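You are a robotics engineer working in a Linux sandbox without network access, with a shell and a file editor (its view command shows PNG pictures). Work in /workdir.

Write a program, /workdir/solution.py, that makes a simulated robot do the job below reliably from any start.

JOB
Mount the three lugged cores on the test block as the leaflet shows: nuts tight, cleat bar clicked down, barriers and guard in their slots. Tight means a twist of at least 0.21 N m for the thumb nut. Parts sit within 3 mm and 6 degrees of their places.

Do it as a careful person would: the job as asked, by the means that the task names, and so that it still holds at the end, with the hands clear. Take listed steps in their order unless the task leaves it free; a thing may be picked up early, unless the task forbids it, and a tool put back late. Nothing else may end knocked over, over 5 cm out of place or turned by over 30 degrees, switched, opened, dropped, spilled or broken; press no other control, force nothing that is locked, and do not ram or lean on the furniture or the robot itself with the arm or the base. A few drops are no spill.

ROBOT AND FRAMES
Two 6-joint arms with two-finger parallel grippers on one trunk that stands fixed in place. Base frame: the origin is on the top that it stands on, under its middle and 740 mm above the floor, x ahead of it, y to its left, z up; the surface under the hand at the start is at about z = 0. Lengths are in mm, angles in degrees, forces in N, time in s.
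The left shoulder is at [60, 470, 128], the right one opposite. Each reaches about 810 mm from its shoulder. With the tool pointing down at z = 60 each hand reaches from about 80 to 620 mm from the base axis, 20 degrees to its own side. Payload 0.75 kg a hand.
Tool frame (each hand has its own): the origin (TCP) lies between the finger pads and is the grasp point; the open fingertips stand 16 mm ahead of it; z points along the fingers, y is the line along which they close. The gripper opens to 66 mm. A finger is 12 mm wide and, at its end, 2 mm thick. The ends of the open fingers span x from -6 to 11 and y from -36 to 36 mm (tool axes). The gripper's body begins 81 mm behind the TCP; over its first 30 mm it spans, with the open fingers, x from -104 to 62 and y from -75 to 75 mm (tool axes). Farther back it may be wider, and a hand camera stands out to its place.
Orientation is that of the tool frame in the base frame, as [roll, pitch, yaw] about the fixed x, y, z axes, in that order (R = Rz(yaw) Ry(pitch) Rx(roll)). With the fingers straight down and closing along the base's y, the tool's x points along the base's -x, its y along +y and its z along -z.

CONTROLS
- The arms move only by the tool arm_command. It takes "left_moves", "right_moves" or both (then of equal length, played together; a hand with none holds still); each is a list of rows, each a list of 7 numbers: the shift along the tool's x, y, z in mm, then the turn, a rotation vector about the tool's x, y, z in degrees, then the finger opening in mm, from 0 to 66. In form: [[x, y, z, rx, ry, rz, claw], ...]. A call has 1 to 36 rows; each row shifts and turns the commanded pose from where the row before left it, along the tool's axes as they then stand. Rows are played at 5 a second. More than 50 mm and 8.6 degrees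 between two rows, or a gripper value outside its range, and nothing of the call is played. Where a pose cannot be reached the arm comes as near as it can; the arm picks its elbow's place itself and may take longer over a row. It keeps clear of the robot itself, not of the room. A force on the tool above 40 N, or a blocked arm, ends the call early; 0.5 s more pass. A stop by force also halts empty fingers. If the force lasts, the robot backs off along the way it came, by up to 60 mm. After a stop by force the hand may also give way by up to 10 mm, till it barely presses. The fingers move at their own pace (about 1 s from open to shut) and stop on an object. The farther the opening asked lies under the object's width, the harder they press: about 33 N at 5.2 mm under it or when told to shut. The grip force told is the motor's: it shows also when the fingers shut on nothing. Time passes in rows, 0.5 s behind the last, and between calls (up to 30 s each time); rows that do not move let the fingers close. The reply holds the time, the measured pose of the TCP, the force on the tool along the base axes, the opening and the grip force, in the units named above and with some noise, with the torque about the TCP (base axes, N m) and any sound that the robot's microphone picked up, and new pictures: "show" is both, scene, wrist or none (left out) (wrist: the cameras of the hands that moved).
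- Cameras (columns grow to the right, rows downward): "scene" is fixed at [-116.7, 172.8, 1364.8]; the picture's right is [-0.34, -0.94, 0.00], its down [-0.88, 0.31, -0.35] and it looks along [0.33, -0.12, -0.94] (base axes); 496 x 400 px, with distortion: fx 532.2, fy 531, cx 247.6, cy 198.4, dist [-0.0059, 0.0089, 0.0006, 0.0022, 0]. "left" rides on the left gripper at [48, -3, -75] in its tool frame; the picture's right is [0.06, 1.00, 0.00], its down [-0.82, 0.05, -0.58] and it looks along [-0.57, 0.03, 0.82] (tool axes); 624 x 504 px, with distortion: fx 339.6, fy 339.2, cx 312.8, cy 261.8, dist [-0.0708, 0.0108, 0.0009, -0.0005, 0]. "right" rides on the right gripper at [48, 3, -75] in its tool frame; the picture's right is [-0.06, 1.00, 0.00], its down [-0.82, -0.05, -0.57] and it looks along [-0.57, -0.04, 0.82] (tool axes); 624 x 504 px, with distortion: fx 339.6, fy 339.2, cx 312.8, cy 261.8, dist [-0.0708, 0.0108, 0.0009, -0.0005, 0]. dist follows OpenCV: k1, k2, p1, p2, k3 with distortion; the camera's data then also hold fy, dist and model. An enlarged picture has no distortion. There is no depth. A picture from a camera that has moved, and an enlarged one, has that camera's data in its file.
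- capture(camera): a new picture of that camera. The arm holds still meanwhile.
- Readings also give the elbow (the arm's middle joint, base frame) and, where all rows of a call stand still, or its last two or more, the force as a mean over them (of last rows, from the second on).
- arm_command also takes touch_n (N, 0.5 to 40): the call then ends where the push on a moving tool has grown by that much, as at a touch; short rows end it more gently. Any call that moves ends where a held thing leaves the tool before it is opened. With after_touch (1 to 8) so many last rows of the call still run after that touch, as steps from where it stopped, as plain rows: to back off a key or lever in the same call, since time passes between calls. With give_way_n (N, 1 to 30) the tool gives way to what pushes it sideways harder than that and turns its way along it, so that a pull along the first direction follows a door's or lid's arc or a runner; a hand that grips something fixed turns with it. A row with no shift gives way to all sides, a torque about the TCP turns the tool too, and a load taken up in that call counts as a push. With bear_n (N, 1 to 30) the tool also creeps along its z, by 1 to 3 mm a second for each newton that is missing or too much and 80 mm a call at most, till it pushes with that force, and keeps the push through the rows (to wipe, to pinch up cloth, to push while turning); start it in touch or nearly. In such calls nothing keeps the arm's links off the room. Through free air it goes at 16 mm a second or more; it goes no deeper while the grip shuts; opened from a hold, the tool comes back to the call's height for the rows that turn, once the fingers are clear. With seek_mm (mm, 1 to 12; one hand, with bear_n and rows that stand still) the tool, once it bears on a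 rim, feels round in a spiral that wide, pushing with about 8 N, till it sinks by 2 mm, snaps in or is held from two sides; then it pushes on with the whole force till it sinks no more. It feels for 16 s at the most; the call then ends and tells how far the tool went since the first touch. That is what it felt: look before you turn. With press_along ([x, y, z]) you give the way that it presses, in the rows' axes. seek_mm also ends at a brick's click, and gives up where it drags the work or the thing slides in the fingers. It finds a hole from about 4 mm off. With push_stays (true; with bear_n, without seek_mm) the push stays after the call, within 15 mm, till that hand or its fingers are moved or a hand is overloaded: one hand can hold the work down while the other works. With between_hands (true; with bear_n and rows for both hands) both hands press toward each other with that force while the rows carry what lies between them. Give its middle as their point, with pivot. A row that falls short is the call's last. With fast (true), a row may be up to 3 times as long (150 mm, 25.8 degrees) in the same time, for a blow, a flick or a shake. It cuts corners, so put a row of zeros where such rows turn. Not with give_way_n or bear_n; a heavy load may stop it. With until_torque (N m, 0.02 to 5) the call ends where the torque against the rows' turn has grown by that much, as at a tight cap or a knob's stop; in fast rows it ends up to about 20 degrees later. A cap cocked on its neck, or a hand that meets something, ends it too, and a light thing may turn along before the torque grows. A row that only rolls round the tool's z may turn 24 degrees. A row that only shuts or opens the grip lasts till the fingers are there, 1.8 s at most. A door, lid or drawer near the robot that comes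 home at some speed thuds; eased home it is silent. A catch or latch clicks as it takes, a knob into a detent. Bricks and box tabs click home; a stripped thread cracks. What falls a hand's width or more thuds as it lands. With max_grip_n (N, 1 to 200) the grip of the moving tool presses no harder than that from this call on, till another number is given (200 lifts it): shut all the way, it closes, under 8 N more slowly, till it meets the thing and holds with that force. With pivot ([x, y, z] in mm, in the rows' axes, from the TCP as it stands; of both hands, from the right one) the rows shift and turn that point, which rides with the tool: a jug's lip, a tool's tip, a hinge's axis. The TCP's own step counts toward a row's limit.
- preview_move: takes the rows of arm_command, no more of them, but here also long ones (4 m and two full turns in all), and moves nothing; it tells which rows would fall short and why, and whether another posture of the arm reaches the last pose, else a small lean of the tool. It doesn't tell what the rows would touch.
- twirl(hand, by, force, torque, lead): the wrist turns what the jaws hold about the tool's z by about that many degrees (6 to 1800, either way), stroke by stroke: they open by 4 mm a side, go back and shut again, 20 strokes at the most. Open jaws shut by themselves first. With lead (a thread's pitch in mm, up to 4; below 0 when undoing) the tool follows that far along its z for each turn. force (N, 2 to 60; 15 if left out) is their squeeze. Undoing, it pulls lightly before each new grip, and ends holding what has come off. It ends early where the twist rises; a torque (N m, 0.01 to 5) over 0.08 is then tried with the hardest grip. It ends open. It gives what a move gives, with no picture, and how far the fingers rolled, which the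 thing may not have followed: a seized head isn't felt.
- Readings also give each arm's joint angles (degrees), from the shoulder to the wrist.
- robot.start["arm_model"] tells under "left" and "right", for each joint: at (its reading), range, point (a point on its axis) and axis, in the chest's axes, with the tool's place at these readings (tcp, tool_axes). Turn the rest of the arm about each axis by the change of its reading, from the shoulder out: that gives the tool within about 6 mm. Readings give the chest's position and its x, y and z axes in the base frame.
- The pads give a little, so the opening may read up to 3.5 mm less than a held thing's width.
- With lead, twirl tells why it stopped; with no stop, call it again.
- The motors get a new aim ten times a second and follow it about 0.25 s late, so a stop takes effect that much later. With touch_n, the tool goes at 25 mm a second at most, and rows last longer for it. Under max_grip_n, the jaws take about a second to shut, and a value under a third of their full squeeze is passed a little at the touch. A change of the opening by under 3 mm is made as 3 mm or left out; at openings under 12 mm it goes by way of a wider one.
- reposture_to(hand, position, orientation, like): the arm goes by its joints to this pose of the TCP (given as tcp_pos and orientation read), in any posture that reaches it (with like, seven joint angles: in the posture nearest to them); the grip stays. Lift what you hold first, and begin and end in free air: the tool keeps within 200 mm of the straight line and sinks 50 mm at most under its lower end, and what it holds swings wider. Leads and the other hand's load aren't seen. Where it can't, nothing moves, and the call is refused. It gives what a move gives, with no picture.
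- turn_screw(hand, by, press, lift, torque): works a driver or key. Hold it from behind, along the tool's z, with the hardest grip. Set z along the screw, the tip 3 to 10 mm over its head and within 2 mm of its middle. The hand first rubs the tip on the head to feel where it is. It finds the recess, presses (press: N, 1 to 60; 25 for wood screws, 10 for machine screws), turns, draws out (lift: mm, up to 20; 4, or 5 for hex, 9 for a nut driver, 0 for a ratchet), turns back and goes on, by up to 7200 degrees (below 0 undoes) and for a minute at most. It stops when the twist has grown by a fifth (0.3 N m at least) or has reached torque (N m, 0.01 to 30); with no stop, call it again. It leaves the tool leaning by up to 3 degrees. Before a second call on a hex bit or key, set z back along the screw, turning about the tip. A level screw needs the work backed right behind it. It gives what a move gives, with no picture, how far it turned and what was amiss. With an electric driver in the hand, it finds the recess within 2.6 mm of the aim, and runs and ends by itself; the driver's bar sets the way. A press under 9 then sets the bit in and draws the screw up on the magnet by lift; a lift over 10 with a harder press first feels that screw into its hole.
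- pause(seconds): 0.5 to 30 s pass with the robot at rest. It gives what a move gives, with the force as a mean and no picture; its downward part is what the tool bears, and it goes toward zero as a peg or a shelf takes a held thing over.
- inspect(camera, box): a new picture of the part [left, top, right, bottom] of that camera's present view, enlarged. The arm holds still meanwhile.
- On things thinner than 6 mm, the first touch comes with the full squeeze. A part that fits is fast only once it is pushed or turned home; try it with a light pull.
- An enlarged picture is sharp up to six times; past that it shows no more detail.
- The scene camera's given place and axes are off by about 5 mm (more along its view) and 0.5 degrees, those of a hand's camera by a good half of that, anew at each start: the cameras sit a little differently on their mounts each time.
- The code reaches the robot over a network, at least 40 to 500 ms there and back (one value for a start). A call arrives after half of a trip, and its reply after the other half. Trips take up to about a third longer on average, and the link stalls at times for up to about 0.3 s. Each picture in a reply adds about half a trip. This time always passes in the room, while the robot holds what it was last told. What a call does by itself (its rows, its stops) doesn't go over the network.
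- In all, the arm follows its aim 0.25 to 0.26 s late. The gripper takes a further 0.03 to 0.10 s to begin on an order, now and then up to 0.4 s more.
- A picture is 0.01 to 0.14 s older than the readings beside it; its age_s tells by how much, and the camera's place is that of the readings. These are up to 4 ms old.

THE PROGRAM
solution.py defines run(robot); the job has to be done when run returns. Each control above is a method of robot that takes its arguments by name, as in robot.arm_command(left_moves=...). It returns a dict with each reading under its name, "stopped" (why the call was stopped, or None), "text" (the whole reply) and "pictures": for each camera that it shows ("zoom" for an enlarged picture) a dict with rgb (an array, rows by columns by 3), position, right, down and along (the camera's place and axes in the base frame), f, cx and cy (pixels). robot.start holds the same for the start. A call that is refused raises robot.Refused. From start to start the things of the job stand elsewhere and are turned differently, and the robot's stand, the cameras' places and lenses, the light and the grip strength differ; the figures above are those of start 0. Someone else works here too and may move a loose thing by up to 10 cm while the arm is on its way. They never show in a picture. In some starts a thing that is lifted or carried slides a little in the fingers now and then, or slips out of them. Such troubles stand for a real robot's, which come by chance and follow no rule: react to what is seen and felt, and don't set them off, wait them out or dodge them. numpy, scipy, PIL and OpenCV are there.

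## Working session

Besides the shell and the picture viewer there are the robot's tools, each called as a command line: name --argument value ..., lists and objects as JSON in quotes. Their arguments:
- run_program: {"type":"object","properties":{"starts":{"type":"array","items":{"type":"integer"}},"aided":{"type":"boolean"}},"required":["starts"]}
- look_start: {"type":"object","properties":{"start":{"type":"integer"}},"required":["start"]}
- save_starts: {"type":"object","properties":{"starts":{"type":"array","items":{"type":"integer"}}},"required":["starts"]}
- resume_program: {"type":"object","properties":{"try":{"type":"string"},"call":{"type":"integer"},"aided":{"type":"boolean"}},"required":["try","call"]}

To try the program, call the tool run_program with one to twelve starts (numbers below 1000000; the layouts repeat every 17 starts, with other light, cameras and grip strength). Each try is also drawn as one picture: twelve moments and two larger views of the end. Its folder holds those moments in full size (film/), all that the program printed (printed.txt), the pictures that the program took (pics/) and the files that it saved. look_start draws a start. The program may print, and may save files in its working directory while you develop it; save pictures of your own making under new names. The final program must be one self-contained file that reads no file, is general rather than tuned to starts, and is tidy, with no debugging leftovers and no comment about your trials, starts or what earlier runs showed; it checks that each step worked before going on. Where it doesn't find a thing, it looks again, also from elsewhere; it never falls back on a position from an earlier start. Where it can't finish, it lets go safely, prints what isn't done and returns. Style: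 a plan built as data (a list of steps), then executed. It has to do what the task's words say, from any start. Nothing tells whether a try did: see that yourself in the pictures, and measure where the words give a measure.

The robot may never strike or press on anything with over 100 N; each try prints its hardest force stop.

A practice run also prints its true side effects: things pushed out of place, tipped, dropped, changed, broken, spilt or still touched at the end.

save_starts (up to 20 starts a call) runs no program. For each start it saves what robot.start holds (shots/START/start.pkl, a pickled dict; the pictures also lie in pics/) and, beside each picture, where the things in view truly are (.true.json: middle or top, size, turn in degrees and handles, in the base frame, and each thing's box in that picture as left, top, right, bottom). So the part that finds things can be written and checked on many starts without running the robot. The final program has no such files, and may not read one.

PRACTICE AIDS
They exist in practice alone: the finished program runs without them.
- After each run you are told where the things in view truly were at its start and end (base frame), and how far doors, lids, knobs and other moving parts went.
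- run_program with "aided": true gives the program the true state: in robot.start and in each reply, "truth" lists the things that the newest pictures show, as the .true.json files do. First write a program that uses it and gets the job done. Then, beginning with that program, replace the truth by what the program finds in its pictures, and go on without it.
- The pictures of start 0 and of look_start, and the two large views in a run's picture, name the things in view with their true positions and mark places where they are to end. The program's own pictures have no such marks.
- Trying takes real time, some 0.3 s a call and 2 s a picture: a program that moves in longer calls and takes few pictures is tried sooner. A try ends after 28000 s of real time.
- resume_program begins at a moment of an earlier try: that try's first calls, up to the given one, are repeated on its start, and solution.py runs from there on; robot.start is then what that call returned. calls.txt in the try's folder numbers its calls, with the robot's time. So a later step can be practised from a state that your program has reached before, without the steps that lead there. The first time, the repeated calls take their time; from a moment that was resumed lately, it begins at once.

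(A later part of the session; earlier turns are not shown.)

run_program --starts '[3009,3010,3011,3012,3013,3014,3015,3016,3017,3018,3019,3020]'

```text
start 3009: the program ran to its end; ended at 2302 s after 874 calls; force stops 0; side effects: none; picture: runs/066_start3009/film.png
truly, at the start (base frame, mm): lugged core middle [351.0, 230.0, 9.0], turned -73.0 degrees; lugged core middle [132.0, 240.0, 9.0], turned -168.0 degrees; lugged core middle [364.0, 359.0, 9.0], turned -110.0 degrees; phase barrier middle [362.0, -231.0, 42.0], turned -66.0 degrees; phase barrier middle [387.0, -285.0, 42.0], turned -66.0 degrees; terminal guard middle [326.0, 19.0, 47.0], turned -170.0 degrees; thumb nut middle [470.0, -98.0, 9.0], turned -129.0 degrees; thumb nut middle [316.0, -426.0, 9.0], turned -156.0 degrees; thumb nut middle [130.0, -335.0, 9.0], turned -39.0 degrees; cleat bar middle [480.0, -241.0, 12.0], turned 83.0 degrees; slotted plywood holder middle [374.0, -258.0, 13.0], turned -66.0 degrees; leaflet middle [674.0, 36.0, 133.0], turned -90.0 degrees
truly, at the end (base frame, mm): lugged core middle [308.0, 0.0, 41.0], turned -90.0 degrees; lugged core middle [308.0, -75.0, 41.0], turned -90.0 degrees; lugged core middle [307.0, 76.0, 41.0], turned -90.0 degrees; phase barrier middle [369.0, 37.0, 42.0], turned 90.0 degrees; phase barrier middle [370.0, -37.0, 42.0], turned -90.0 degrees; terminal guard middle [370.0, 0.0, 59.0], turned 90.0 degrees; thumb nut middle [370.0, 75.0, 45.0], turned 140.0 degrees; thumb nut middle [370.0, -75.0, 45.0], turned 115.0 degrees; thumb nut middle [370.0, 0.0, 45.0], turned 72.0 degrees; cleat bar middle [265.0, 0.0, 63.0], turned 90.0 degrees; slotted plywood holder middle [374.0, -257.0, 13.0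], turned -66.0 degrees

start 3010: the program ran to its end; ended at 1820 s after 627 calls; force stops 0; side effects: none; picture: runs/066_start3010/film.png
truly, at the start (base frame, mm): lugged core middle [102.0, 179.0, 9.0], turned -82.0 degrees; lugged core middle [292.0, 276.0, 9.0], turned -86.0 degrees; lugged core middle [121.0, 293.0, 9.0], turned -63.0 degrees; phase barrier middle [278.0, -183.0, 42.0], turned -88.0 degrees; phase barrier middle [279.0, -243.0, 42.0], turned -88.0 degrees; terminal guard middle [423.0, 463.0, 47.0], turned 59.0 degrees; thumb nut middle [467.0, 117.0, 9.0], turned -100.0 degrees; thumb nut middle [427.0, -89.0, 9.0], turned 95.0 degrees; thumb nut middle [201.0, -169.0, 9.0], turned 95.0 degrees; cleat bar middle [461.0, -264.0, 12.0], turned 173.0 degrees; slotted plywood holder middle [278.0, -213.0, 13.0], turned -88.0 degrees; leaflet middle [620.0, 109.0, 133.0], turned -89.0 degrees
truly, at the end (base frame, mm): lugged core middle [257.0, 51.0, 41.0], turned -90.0 degrees; lugged core middle [258.0, -25.0, 41.0], turned -90.0 degrees; lugged core middle [257.0, 125.0, 41.0], turned -90.0 degrees; phase barrier middle [320.0, 87.0, 42.0], turned 90.0 degrees; phase barrier middle [320.0, 13.0, 42.0], turned -90.0 degrees; terminal guard middle [321.0, 49.0, 59.0], turned -90.0 degrees; thumb nut middle [320.0, 125.0, 45.0], turned 7.0 degrees; thumb nut middle [320.0, 50.0, 45.0], turned 45.0 degrees; thumb nut middle [320.0, -25.0, 45.0], turned 105.0 degrees; cleat bar middle [215.0, 50.0, 63.0], turned -90.0 degrees; slotted plywood holder middle [278.0, -214.0, 13.0], turned -88.0 degrees

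start 3011: the program ran to its end; ended at 1836 s after 667 calls; force stops 0; side effects: none; picture: runs/066_start3011/film.png
truly, at the start (base frame, mm): lugged core middle [127.0, 154.0, 9.0], turned -88.0 degrees; lugged core middle [375.0, 256.0, 9.0], turned -90.0 degrees; lugged core middle [330.0, 444.0, 9.0], turned -110.0 degrees; phase barrier middle [346.0, -190.0, 42.0], turned -92.0 degrees; phase barrier middle [343.0, -250.0, 42.0], turned -92.0 degrees; terminal guard middle [588.0, 395.0, 47.0], turned -141.0 degrees; thumb nut middle [315.0, -120.0, 9.0], turned 155.0 degrees; thumb nut middle [302.0, -317.0, 9.0], turned -147.0 degrees; thumb nut middle [230.0, -318.0, 9.0], turned 112.0 degrees; cleat bar middle [444.0, -233.0, 12.0], turned 94.0 degrees; slotted plywood holder middle [345.0, -220.0, 13.0], turned -92.0 degrees; leaflet middle [670.0, 36.0, 133.0], turned -89.0 degrees
truly, at the end (base frame, mm): lugged core middle [307.0, 50.0, 41.0], turned -90.0 degrees; lugged core middle [307.0, -26.0, 41.0], turned -90.0 degrees; lugged core middle [307.0, 124.0, 41.0], turned -90.0 degrees; phase barrier middle [370.0, 88.0, 42.0], turned 90.0 degrees; phase barrier middle [370.0, 12.0, 42.0], turned 90.0 degrees; terminal guard middle [370.0, 50.0, 59.0], turned 90.0 degrees; thumb nut middle [370.0, 125.0, 45.0], turned 67.0 degrees; thumb nut middle [370.0, 50.0, 45.0], turned 160.0 degrees; thumb nut middle [370.0, -25.0, 45.0], turned 70.0 degrees; cleat bar middle [265.0, 50.0, 63.0], turned 90.0 degrees; slotted plywood holder middle [345.0, -220.0, 13.0], turned -92.0 degrees

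start 3012: the program ran to its end; ended at 1928 s after 757 calls; force stops 0; side effects: none; picture: runs/066_start3012/film.png
truly, at the start (base frame, mm): lugged core middle [388.0, -152.0, 9.0], turned -145.0 degrees; lugged core middle [235.0, -220.0, 9.0], turned 60.0 degrees; lugged core middle [226.0, -390.0, 9.0], turned -2.0 degrees; phase barrier middle [66.0, 258.0, 42.0], turned 87.0 degrees; phase barrier middle [70.0, 318.0, 42.0], turned 87.0 degrees; terminal guard middle [15.0, -216.0, 47.0], turned 92.0 degrees; thumb nut middle [320.0, -25.0, 9.0], turned -76.0 degrees; thumb nut middle [27.0, 117.0, 9.0], turned -46.0 degrees; thumb nut middle [354.0, 378.0, 9.0], turned -34.0 degrees; cleat bar middle [420.0, 206.0, 12.0], turned -91.0 degrees; slotted plywood holder middle [68.0, 288.0, 13.0], turned 87.0 degrees
truly, at the end (base frame, mm): lugged core middle [192.0, 0.0, 41.0], turned 89.0 degrees; lugged core middle [192.0, 75.0, 41.0], turned 90.0 degrees; lugged core middle [192.0, -75.0, 41.0], turned 90.0 degrees; phase barrier middle [131.0, -38.0, 42.0], turned 90.0 degrees; phase barrier middle [130.0, 38.0, 42.0], turned 90.0 degrees; terminal guard middle [129.0, 1.0, 59.0], turned 90.0 degrees; thumb nut middle [130.0, -75.0, 45.0], turned -80.0 degrees; thumb nut middle [130.0, 0.0, 45.0], turned -77.0 degrees; thumb nut middle [130.0, 75.0, 45.0], turned -22.0 degrees; cleat bar middle [235.0, 0.0, 63.0], turned -90.0 degrees; slotted plywood holder middle [68.0, 288.0, 13.0], turned 87.0 degrees

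start 3013: the program ran to its end; ended at 2112 s after 742 calls; force stops 0; side effects: none; picture: runs/066_start3013/film.png
truly, at the start (base frame, mm): lugged core middle [256.0, 338.0, 9.0], turned 23.0 degrees; lugged core middle [384.0, 333.0, 9.0], turned -174.0 degrees; lugged core middle [464.0, -25.0, 9.0], turned -7.0 degrees; phase barrier middle [315.0, -196.0, 42.0], turned -100.0 degrees; phase barrier middle [304.0, -255.0, 42.0], turned -100.0 degrees; terminal guard middle [464.0, 375.0, 47.0], turned 91.0 degrees; thumb nut middle [174.0, 6.0, 9.0], turned -63.0 degrees; thumb nut middle [203.0, -264.0, 9.0], turned -3.0 degrees; thumb nut middle [575.0, -252.0, 9.0], turned 14.0 degrees; cleat bar middle [443.0, -231.0, 12.0], turned -93.0 degrees; slotted plywood holder middle [309.0, -226.0, 13.0], turned -100.0 degrees; leaflet middle [639.0, 108.0, 133.0], turned -89.0 degrees
truly, at the end (base frame, mm): lugged core middle [306.0, 1.0, 41.0], turned -90.0 degrees; lugged core middle [308.0, -75.0, 41.0], turned -91.0 degrees; lugged core middle [307.0, 76.0, 41.0], turned -90.0 degrees; phase barrier middle [370.0, 37.0, 42.0], turned 90.0 degrees; phase barrier middle [370.0, -37.0, 42.0], turned -90.0 degrees; terminal guard middle [371.0, -1.0, 59.0], turned -90.0 degrees; thumb nut middle [370.0, 75.0, 45.0], turned 114.0 degrees; thumb nut middle [370.0, 0.0, 45.0], turned -64.0 degrees; thumb nut middle [370.0, -75.0, 45.0], turned -19.0 degrees; cleat bar middle [265.0, 0.0, 63.0], turned -90.0 degrees; slotted plywood holder middle [309.0, -226.0, 13.0], turned -100.0 degrees

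start 3014: the program ran to its end; ended at 1977 s after 767 calls; force stops 0; side effects: none; picture: runs/066_start3014/film.png
truly, at the start (base frame, mm): lugged core middle [308.0, 343.0, 9.0], turned 93.0 degrees; lugged core middle [245.0, 414.0, 9.0], turned -87.0 degrees; lugged core middle [206.0, 521.0, 9.0], turned -28.0 degrees; phase barrier middle [258.0, -72.0, 42.0], turned -77.0 degrees; phase barrier middle [271.0, -130.0, 42.0], turned -77.0 degrees; terminal guard middle [465.0, 565.0, 47.0], turned -10.0 degrees; thumb nut middle [288.0, -206.0, 9.0], turned -70.0 degrees; thumb nut middle [106.0, -94.0, 9.0], turned 140.0 degrees; thumb nut middle [176.0, -145.0, 9.0], turned 93.0 degrees; cleat bar middle [449.0, 144.0, 12.0], turned 113.0 degrees; leaflet middle [634.0, 180.0, 133.0], turned -90.0 degrees; slotted plywood holder middle [264.0, -101.0, 13.0], turned -77.0 degrees
truly, at the end (base frame, mm): lugged core middle [257.0, 150.0, 41.0], turned -90.0 degrees; lugged core middle [257.0, 75.0, 41.0], turned -90.0 degrees; lugged core middle [257.0, 226.0, 41.0], turned -90.0 degrees; phase barrier middle [321.0, 188.0, 42.0], turned 90.0 degrees; phase barrier middle [320.0, 113.0, 42.0], turned 90.0 degrees; terminal guard middle [321.0, 149.0, 59.0], turned -90.0 degrees; thumb nut middle [320.0, 75.0, 45.0], turned 163.0 degrees; thumb nut middle [320.0, 225.0, 45.0], turned 85.0 degrees; thumb nut middle [320.0, 150.0, 45.0], turned 126.0 degrees; cleat bar middle [215.0, 150.0, 63.0], turned 90.0 degrees

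start 3015: the program ran to its end; ended at 1757 s after 621 calls; force stops 0; side effects: none; picture: runs/066_start3015/film.png
truly, at the start (base frame, mm): lugged core middle [117.0, -71.0, 9.0], turned -160.0 degrees; lugged core middle [287.0, 130.0, 9.0], turned -113.0 degrees; lugged core middle [141.0, 217.0, 9.0], turned -141.0 degrees; phase barrier middle [393.0, -321.0, 42.0], turned -93.0 degrees; phase barrier middle [389.0, -380.0, 42.0], turned -93.0 degrees; terminal guard middle [485.0, 112.0, 47.0], turned 96.0 degrees; thumb nut middle [118.0, -270.0, 9.0], turned -132.0 degrees; thumb nut middle [244.0, -332.0, 9.0], turned -119.0 degrees; thumb nut middle [490.0, -160.0, 9.0], turned 18.0 degrees; cleat bar middle [336.0, -243.0, 12.0], turned 1.0 degrees; slotted plywood holder middle [391.0, -350.0, 13.0], turned -93.0 degrees
truly, at the end (base frame, mm): lugged core middle [306.0, -100.0, 41.0], turned -90.0 degrees; lugged core middle [307.0, -174.0, 41.0], turned -90.0 degrees; lugged core middle [306.0, -25.0, 41.0], turned -90.0 degrees; phase barrier middle [370.0, -137.0, 42.0], turned -90.0 degrees; terminal guard middle [370.0, -101.0, 59.0], turned 90.0 degrees; thumb nut middle [370.0, -175.0, 45.0], turned 151.0 degrees; thumb nut middle [370.0, -100.0, 45.0], turned -156.0 degrees; thumb nut middle [370.0, -25.0, 45.0], turned -26.0 degrees; cleat bar middle [265.0, -100.0, 63.0], turned 90.0 degrees; slotted plywood holder middle [391.0, -349.0, 13.0], turned -93.0 degrees

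start 3016: the program ran to its end; ended at 2047 s after 747 calls; force stops 0; side effects: none; picture: runs/066_start3016/film.png
truly, at the start (base frame, mm): lugged core middle [482.0, 135.0, 9.0], turned -14.0 degrees; lugged core middle [202.0, 175.0, 9.0], turned -9.0 degrees; lugged core middle [409.0, 277.0, 9.0], turned 60.0 degrees; phase barrier middle [347.0, -92.0, 42.0], turned -78.0 degrees; phase barrier middle [360.0, -151.0, 42.0], turned -78.0 degrees; terminal guard middle [493.0, 498.0, 47.0], turned -22.0 degrees; thumb nut middle [450.0, -250.0, 9.0], turned -6.0 degrees; thumb nut middle [191.0, -178.0, 9.0], turned 143.0 degrees; thumb nut middle [144.0, 77.0, 9.0], turned 9.0 degrees; cleat bar middle [136.0, -302.0, 12.0], turned -47.0 degrees; slotted plywood holder middle [353.0, -121.0, 13.0], turned -78.0 degrees; leaflet middle [650.0, 77.0, 133.0], turned -89.0 degrees
truly, at the end (base frame, mm): lugged core middle [308.0, 100.0, 41.0], turned -90.0 degrees; lugged core middle [307.0, 25.0, 41.0], turned -90.0 degrees; lugged core middle [307.0, 176.0, 41.0], turned -90.0 degrees; phase barrier middle [371.0, 138.0, 42.0], turned 90.0 degrees; phase barrier middle [370.0, 63.0, 42.0], turned -90.0 degrees; terminal guard middle [370.0, 100.0, 59.0], turned -90.0 degrees; thumb nut middle [370.0, 25.0, 45.0], turned -25.0 degrees; thumb nut middle [370.0, 100.0, 45.0], turned -97.0 degrees; thumb nut middle [370.0, 175.0, 45.0], turned -32.0 degrees; cleat bar middle [265.0, 100.0, 63.0], turned -90.0 degrees

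start 3017: the program ran to its end; ended at 2499 s after 862 calls; force stops 0; side effects: none; picture: runs/066_start3017/film.png
truly, at the start (base frame, mm): lugged core middle [370.0, 201.0, 9.0], turned -75.0 degrees; lugged core middle [332.0, 270.0, 9.0], turned -95.0 degrees; lugged core middle [207.0, 412.0, 9.0], turned 133.0 degrees; phase barrier middle [286.0, -214.0, 42.0], turned -110.0 degrees; phase barrier middle [266.0, -270.0, 42.0], turned -110.0 degrees; terminal guard middle [495.0, 391.0, 47.0], turned 74.0 degrees; thumb nut middle [204.0, -11.0, 9.0], turned 15.0 degrees; thumb nut middle [162.0, -244.0, 9.0], turned -93.0 degrees; thumb nut middle [172.0, -149.0, 9.0], turned 83.0 degrees; cleat bar middle [481.0, -97.0, 12.0], turned 71.0 degrees; slotted plywood holder middle [276.0, -242.0, 13.0], turned -110.0 degrees; leaflet middle [665.0, -6.0, 133.0], turned -89.0 degrees
truly, at the end (base frame, mm): lugged core middle [307.0, 0.0, 41.0], turned -90.0 degrees; lugged core middle [307.0, -75.0, 41.0], turned -90.0 degrees; lugged core middle [307.0, 75.0, 41.0], turned -90.0 degrees; phase barrier middle [370.0, 38.0, 42.0], turned 90.0 degrees; phase barrier middle [370.0, -38.0, 42.0], turned -90.0 degrees; terminal guard middle [370.0, 0.0, 59.0], turned 90.0 degrees; thumb nut middle [370.0, 75.0, 45.0], turned -178.0 degrees; thumb nut middle [370.0, -75.0, 45.0], turned -166.0 degrees; thumb nut middle [370.0, 0.0, 45.0], turned -21.0 degrees; cleat bar middle [265.0, 0.0, 63.0], turned 90.0 degrees; slotted plywood holder middle [274.0, -244.0, 13.0], turned -111.0 degrees

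start 3018: the program ran to its end; ended at 1932 s after 674 calls; force stops 0; side effects: none; picture: runs/066_start3018/film.png
truly, at the start (base frame, mm): lugged core middle [502.0, -45.0, 9.0], turned -14.0 degrees; lugged core middle [132.0, 189.0, 9.0], turned -92.0 degrees; lugged core middle [168.0, 303.0, 9.0], turned -106.0 degrees; phase barrier middle [367.0, -182.0, 42.0], turned -92.0 degrees; phase barrier middle [364.0, -242.0, 42.0], turned -92.0 degrees; terminal guard middle [491.0, 401.0, 47.0], turned -109.0 degrees; thumb nut middle [169.0, 1.0, 9.0], turned 164.0 degrees; thumb nut middle [269.0, -226.0, 9.0], turned -24.0 degrees; thumb nut middle [43.0, -243.0, 9.0], turned -2.0 degrees; cleat bar middle [469.0, -293.0, 12.0], turned 77.0 degrees; slotted plywood holder middle [365.0, -212.0, 13.0], turned -92.0 degrees; leaflet middle [650.0, 20.0, 133.0], turned -90.0 degrees
truly, at the end (base frame, mm): lugged core middle [307.0, 0.0, 41.0], turned -90.0 degrees; lugged core middle [308.0, -75.0, 41.0], turned -90.0 degrees; lugged core middle [308.0, 75.0, 41.0], turned -91.0 degrees; phase barrier middle [369.0, 37.0, 42.0], turned 90.0 degrees; phase barrier middle [370.0, -37.0, 42.0], turned -90.0 degrees; terminal guard middle [371.0, -1.0, 59.0], turned 90.0 degrees; thumb nut middle [370.0, 75.0, 45.0], turned -21.0 degrees; thumb nut middle [370.0, 0.0, 45.0], turned -50.0 degrees; thumb nut middle [370.0, -75.0, 45.0], turned 132.0 degrees; cleat bar middle [265.0, 0.0, 63.0], turned 90.0 degrees; slotted plywood holder middle [365.0, -212.0, 13.0], turned -92.0 degrees

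start 3019: the program ran to its end; ended at 2641 s after 963 calls; force stops 0; side effects: none; picture: runs/066_start3019/film.png
truly, at the start (base frame, mm): lugged core middle [252.0, 126.0, 9.0], turned -53.0 degrees; lugged core middle [116.0, 271.0, 9.0], turned 40.0 degrees; lugged core middle [251.0, 280.0, 9.0], turned -5.0 degrees; phase barrier middle [276.0, -302.0, 42.0], turned -85.0 degrees; phase barrier middle [281.0, -361.0, 42.0], turned -85.0 degrees; terminal guard middle [408.0, 197.0, 47.0], turned -108.0 degrees; thumb nut middle [78.0, -46.0, 9.0], turned 147.0 degrees; thumb nut middle [34.0, -331.0, 9.0], turned -93.0 degrees; thumb nut middle [10.0, -115.0, 9.0], turned 70.0 degrees; cleat bar middle [386.0, -501.0, 12.0], turned 134.0 degrees; leaflet middle [518.0, -183.0, 133.0], turned -83.0 degrees; slotted plywood holder middle [278.0, -331.0, 13.0], turned -85.0 degrees
truly, at the end (base frame, mm): lugged core middle [207.0, -100.0, 41.0], turned -90.0 degrees; lugged core middle [206.0, -175.0, 41.0], turned -90.0 degrees; lugged core middle [207.0, -24.0, 41.0], turned -90.0 degrees; phase barrier middle [271.0, -62.0, 42.0], turned -90.0 degrees; phase barrier middle [270.0, -137.0, 42.0], turned -90.0 degrees; terminal guard middle [270.0, -100.0, 59.0], turned -90.0 degrees; thumb nut middle [270.0, -25.0, 45.0], turned 122.0 degrees; thumb nut middle [270.0, -175.0, 45.0], turned 178.0 degrees; thumb nut middle [270.0, -100.0, 45.0], turned 35.0 degrees; cleat bar middle [165.0, -100.0, 63.0], turned -91.0 degrees; slotted plywood holder middle [278.0, -332.0, 13.0], turned -85.0 degrees; leaflet middle [518.0, -183.0, 133.0], turned -83.0 degrees

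start 3020: the program ran to its end; ended at 1749 s after 686 calls; force stops 0; side effects: none; picture: runs/066_start3020/film.png
truly, at the start (base frame, mm): lugged core middle [302.0, 289.0, 9.0], turned -76.0 degrees; lugged core middle [458.0, 513.0, 9.0], turned -108.0 degrees; lugged core middle [133.0, 91.0, 9.0], turned 54.0 degrees; phase barrier middle [372.0, -120.0, 42.0], turned -85.0 degrees; phase barrier middle [377.0, -180.0, 42.0], turned -85.0 degrees; terminal guard middle [475.0, 320.0, 47.0], turned 95.0 degrees; thumb nut middle [161.0, -168.0, 9.0], turned -142.0 degrees; thumb nut middle [490.0, -70.0, 9.0], turned 51.0 degrees; thumb nut middle [306.0, -252.0, 9.0], turned 137.0 degrees; cleat bar middle [426.0, -353.0, 12.0], turned 179.0 degrees; slotted plywood holder middle [375.0, -150.0, 13.0], turned -85.0 degrees; leaflet middle [643.0, 87.0, 133.0], turned -88.0 degrees
truly, at the end (base frame, mm): lugged core middle [308.0, 99.0, 41.0], turned -90.0 degrees; lugged core middle [308.0, 25.0, 41.0], turned -90.0 degrees; lugged core middle [308.0, 175.0, 41.0], turned -90.0 degrees; phase barrier middle [371.0, 138.0, 42.0], turned 91.0 degrees; phase barrier middle [369.0, 63.0, 42.0], turned -90.0 degrees; terminal guard middle [370.0, 100.0, 59.0], turned 90.0 degrees; thumb nut middle [370.0, 100.0, 45.0], turned -16.0 degrees; thumb nut middle [370.0, 175.0, 45.0], turned 87.0 degrees; thumb nut middle [370.0, 25.0, 45.0], turned 92.0 degrees; cleat bar middle [265.0, 100.0, 63.0], turned -90.0 degrees; slotted plywood holder middle [375.0, -150.0, 13.0], turned -86.0 degrees
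```

```bash
cd /workdir && for d in runs/066_*; do echo "$d printed=$(wc -c < $d/printed.txt) snaps=$(grep -ci snap $d/calls.txt) $(ls $d | tr '\n' ' ')"; done; sed -n 1,6p runs/066_start3015/calls.txt | cut -c1-300; cat dev/calls.py
```

```text
runs/066_start3009 printed=0 snaps=0 calls.txt film film.png pics printed.txt solution.py 
runs/066_start3010 printed=0 snaps=0 calls.txt film film.png pics printed.txt solution.py 
runs/066_start3011 printed=0 snaps=0 calls.txt film film.png pics printed.txt solution.py 
runs/066_start3012 printed=0 snaps=0 calls.txt film film.png pics printed.txt solution.py 
runs/066_start3013 printed=0 snaps=0 calls.txt film film.png pics printed.txt solution.py 
runs/066_start3014 printed=0 snaps=0 calls.txt film film.png pics printed.txt solution.py 
runs/066_start3015 printed=0 snaps=0 calls.txt film film.png pics printed.txt solution.py 
runs/066_start3016 printed=0 snaps=0 calls.txt film film.png pics printed.txt solution.py 
runs/066_start3017 printed=0 snaps=0 calls.txt film film.png pics printed.txt solution.py 
runs/066_start3018 printed=0 snaps=0 calls.txt film film.png pics printed.txt solution.py 
runs/066_start3019 printed=0 snaps=0 calls.txt film film.png pics printed.txt solution.py 
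runs/066_start3020 printed=0 snaps=0 calls.txt film film.png pics printed.txt solution.py 
1 3.1 s arm_command
2 6.0 s arm_command
3 6.4 s capture
4 12.6 s arm_command
5 13.0 s capture
6 17.2 s arm_command
import pickle,sys,numpy as np
run,a,b=sys.argv[1],int(sys.argv[2]),int(sys.argv[3])
st,C=pickle.load(open(f'/workdir/runs/{run}/calls.pkl','rb'))
for n,k,kw,r in C:
    if a<=n<=b:
        side='left' if 'left_moves' in kw else 'right'; rows=np.array(kw.get(side+'_moves',[[0]*7]))
        print(n,side,len(rows),np.round(rows[:,:6].sum(0),1),rows[-1,6],{x:y for x,y in kw.items() if not x.endswith('moves') and x not in('show','press_along')},r[side+'_tcp_pos'],r[side+'_orientation'],'F',r[side+'_ft_force'],'T',r[side+'_torque'],'w',r[side+'_grip_width'],(r['stopped'] or '')[:int(sys.argv[4]) if len(sys.argv)>4 else 300])
```

View /workdir/runs/066_start3015/film.png

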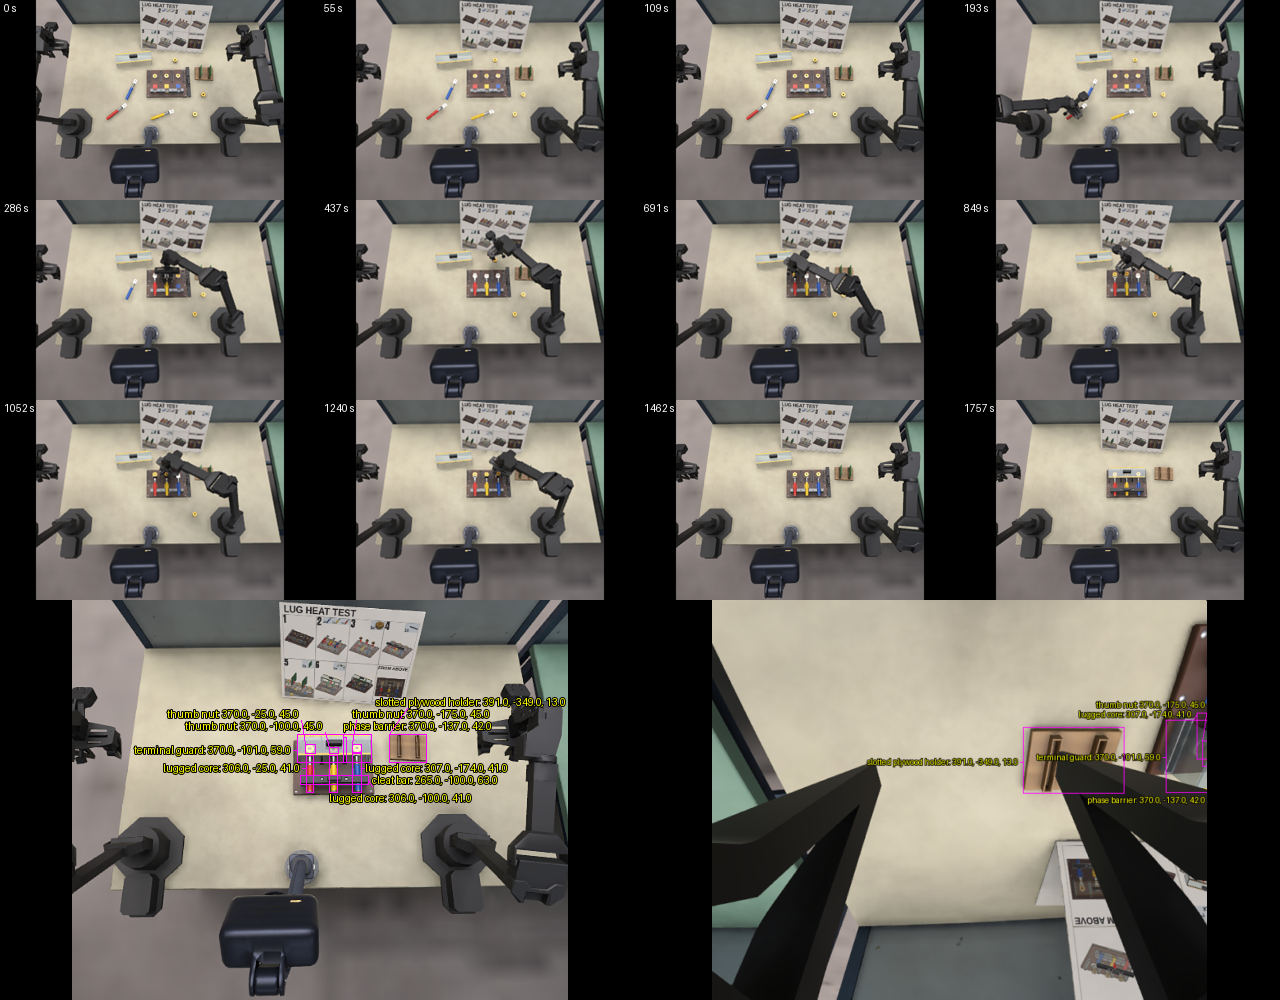

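```bash
cd /workdir && for d in runs/066_*; do echo "$d scenes=$(ls $d/pics | grep -c 'scene.png') : $(ls $d/pics | grep 'scene.png' | cut -d_ -f1 | tr '\n' ' ') of $(ls $d/pics | grep -c png)"; done; ls runs/066_start3015/pics | grep png | tail -8; cut -d' ' -f4- runs/066_start3019/calls.txt | sort | uniq -c | sort -rn | head
```

```text
runs/066_start3009 scenes=13 : 000 004 045 236 254 296 336 476 635 779 814 853 891  of 187
runs/066_start3010 scenes=12 : 000 004 045 120 153 187 308 423 528 568 610 646  of 131
runs/066_start3011 scenes=14 : 000 004 046 114 120 169 202 334 442 548 586 635 647 686  of 150
runs/066_start3012 scenes=14 : 000 004 044 118 155 192 339 479 610 629 665 706 740 776  of 147
runs/066_start3013 scenes=13 : 000 004 046 086 180 216 297 407 525 634 674 713 753  of 153
runs/066_start3014 scenes=13 : 000 004 044 112 153 162 219 348 497 623 663 713 788  of 164
runs/066_start3015 scenes=12 : 000 004 046 115 149 212 322 428 532 566 602 636  of 137
runs/066_start3016 scenes=13 : 000 004 047 122 185 246 357 473 481 604 641 713 761  of 158
runs/066_start3017 scenes=15 : 000 004 046 145 182 190 242 357 468 575 614 657 695 718 817  of 176
runs/066_start3018 scenes=13 : 000 004 043 115 151 214 326 443 450 579 614 651 684  of 146
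runs/066_start3019 scenes=14 : 000 004 046 136 172 291 366 384 621 738 856 913 950 988  of 194
runs/066_start3020 scenes=12 : 000 004 043 136 175 212 328 443 557 593 665 703  of 142
645_left.png
654_left.png
656_left.png
658_left.png
660_right.png
663_left.png
672_left.png
676_left.png
    772 arm_command
    191 capture
```

```bash
cd /workdir && cat > dev/sheet.py <<'E'
"""sheet.py out run:from:to ...  one row of pictures for each range"""
import sys,glob,os,cv2,numpy as np
rows=[];W,H=200,162
for spec in sys.argv[2:]:
    run,a,b=spec.split(':'); fs=[f for f in sorted(glob.glob(f'/workdir/runs/{run.replace("_","_start")}/pics/*.png'),key=lambda f:int(os.path.basename(f).split('_')[0])) if int(a)<=int(os.path.basename(f).split('_')[0])<=int(b)]
    fs=fs[-8:]
    ims=[]
    for f in fs:
        im=cv2.resize(cv2.imread(f),(W,H),interpolation=cv2.INTER_AREA); t=run[4:]+' '+os.path.basename(f)[:-4]
        cv2.putText(im,t,(2,12),0,0.42,(0,0,0),3);cv2.putText(im,t,(2,12),0,0.42,(255,255,255),1); ims.append(im)
    ims+=[np.zeros((H,W,3),np.uint8)]*(8-len(ims)); rows.append(np.hstack(ims))
cv2.imwrite(sys.argv[1],np.vstack(rows))
E
python3 dev/sheet.py v/a.png 066_3015:625:680 066_3009:200:262 066_3011:100:130 066_3011:625:660 066_3012:605:640 066_3013:46:100 066_3014:145:175 && echo ok
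```

```text
ok
```

View /workdir/v/a.png

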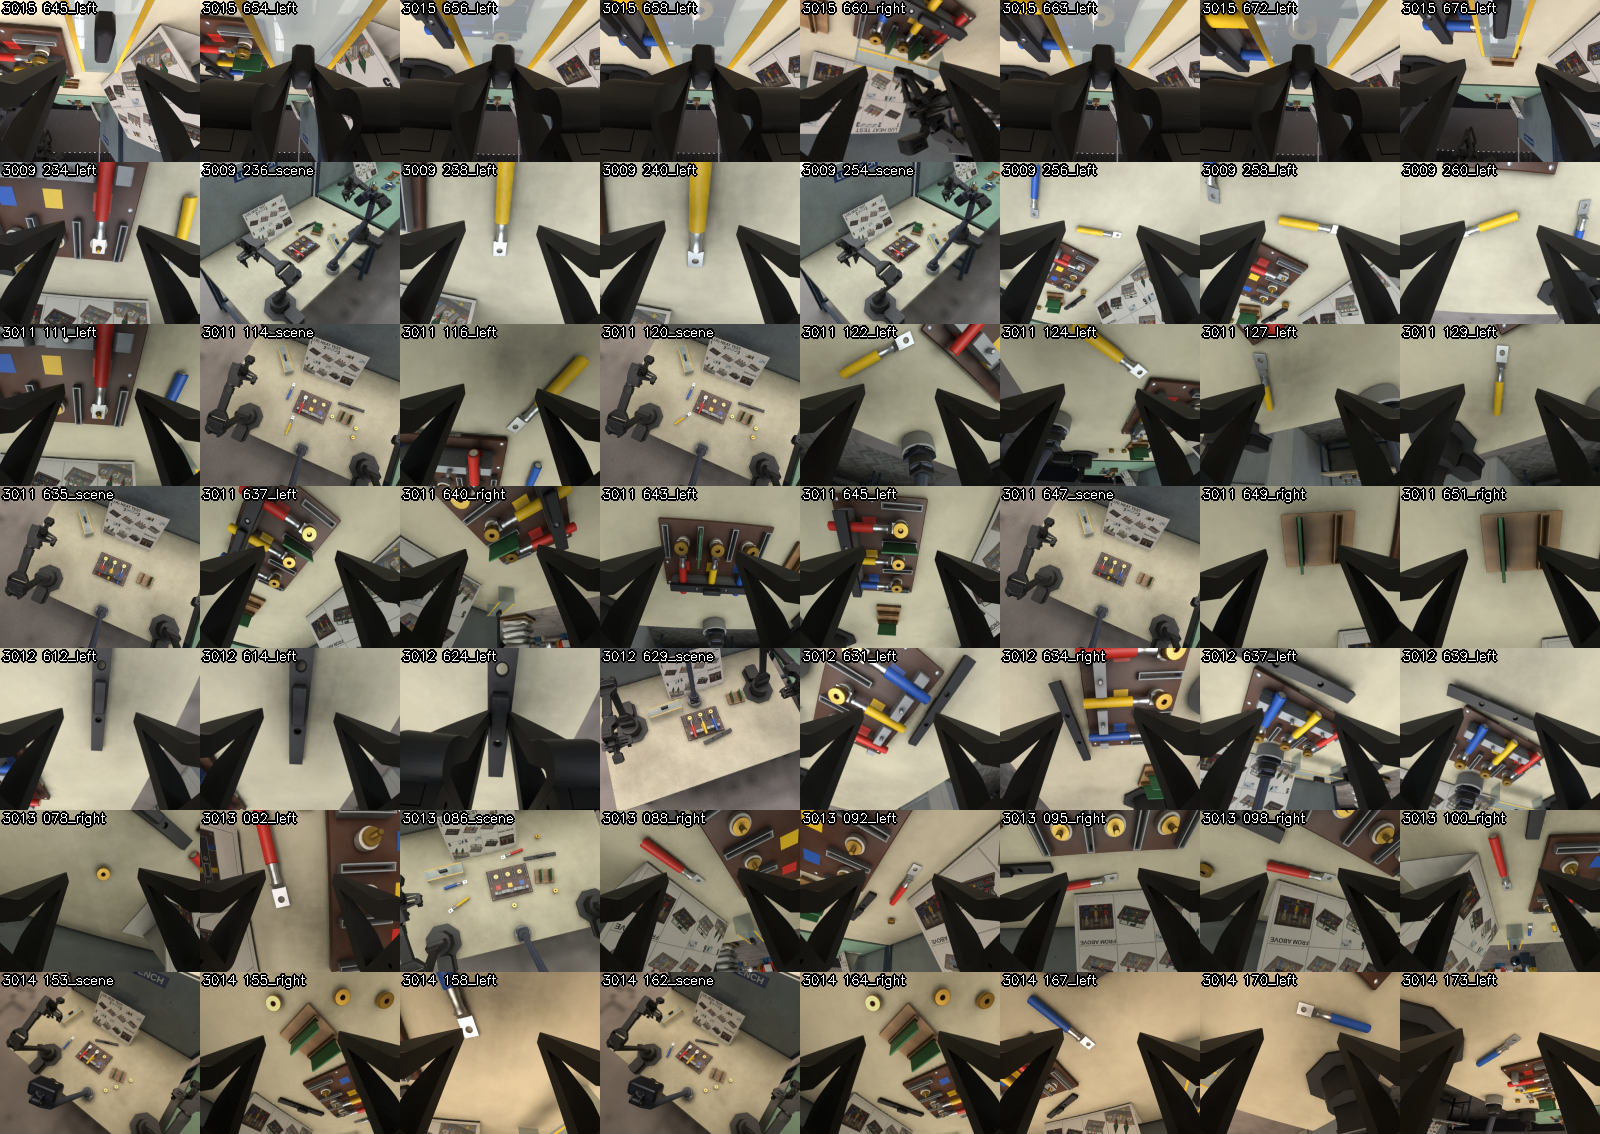

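```bash
cd /workdir && python3 dev/sheet.py v/a.png 066_3011:600:636 066_3016:468:492 066_3017:178:200 066_3017:690:726 066_3017:726:770 066_3018:440:462 066_3019:172:200 066_3019:362:392 && echo ok
```

```text
ok
```

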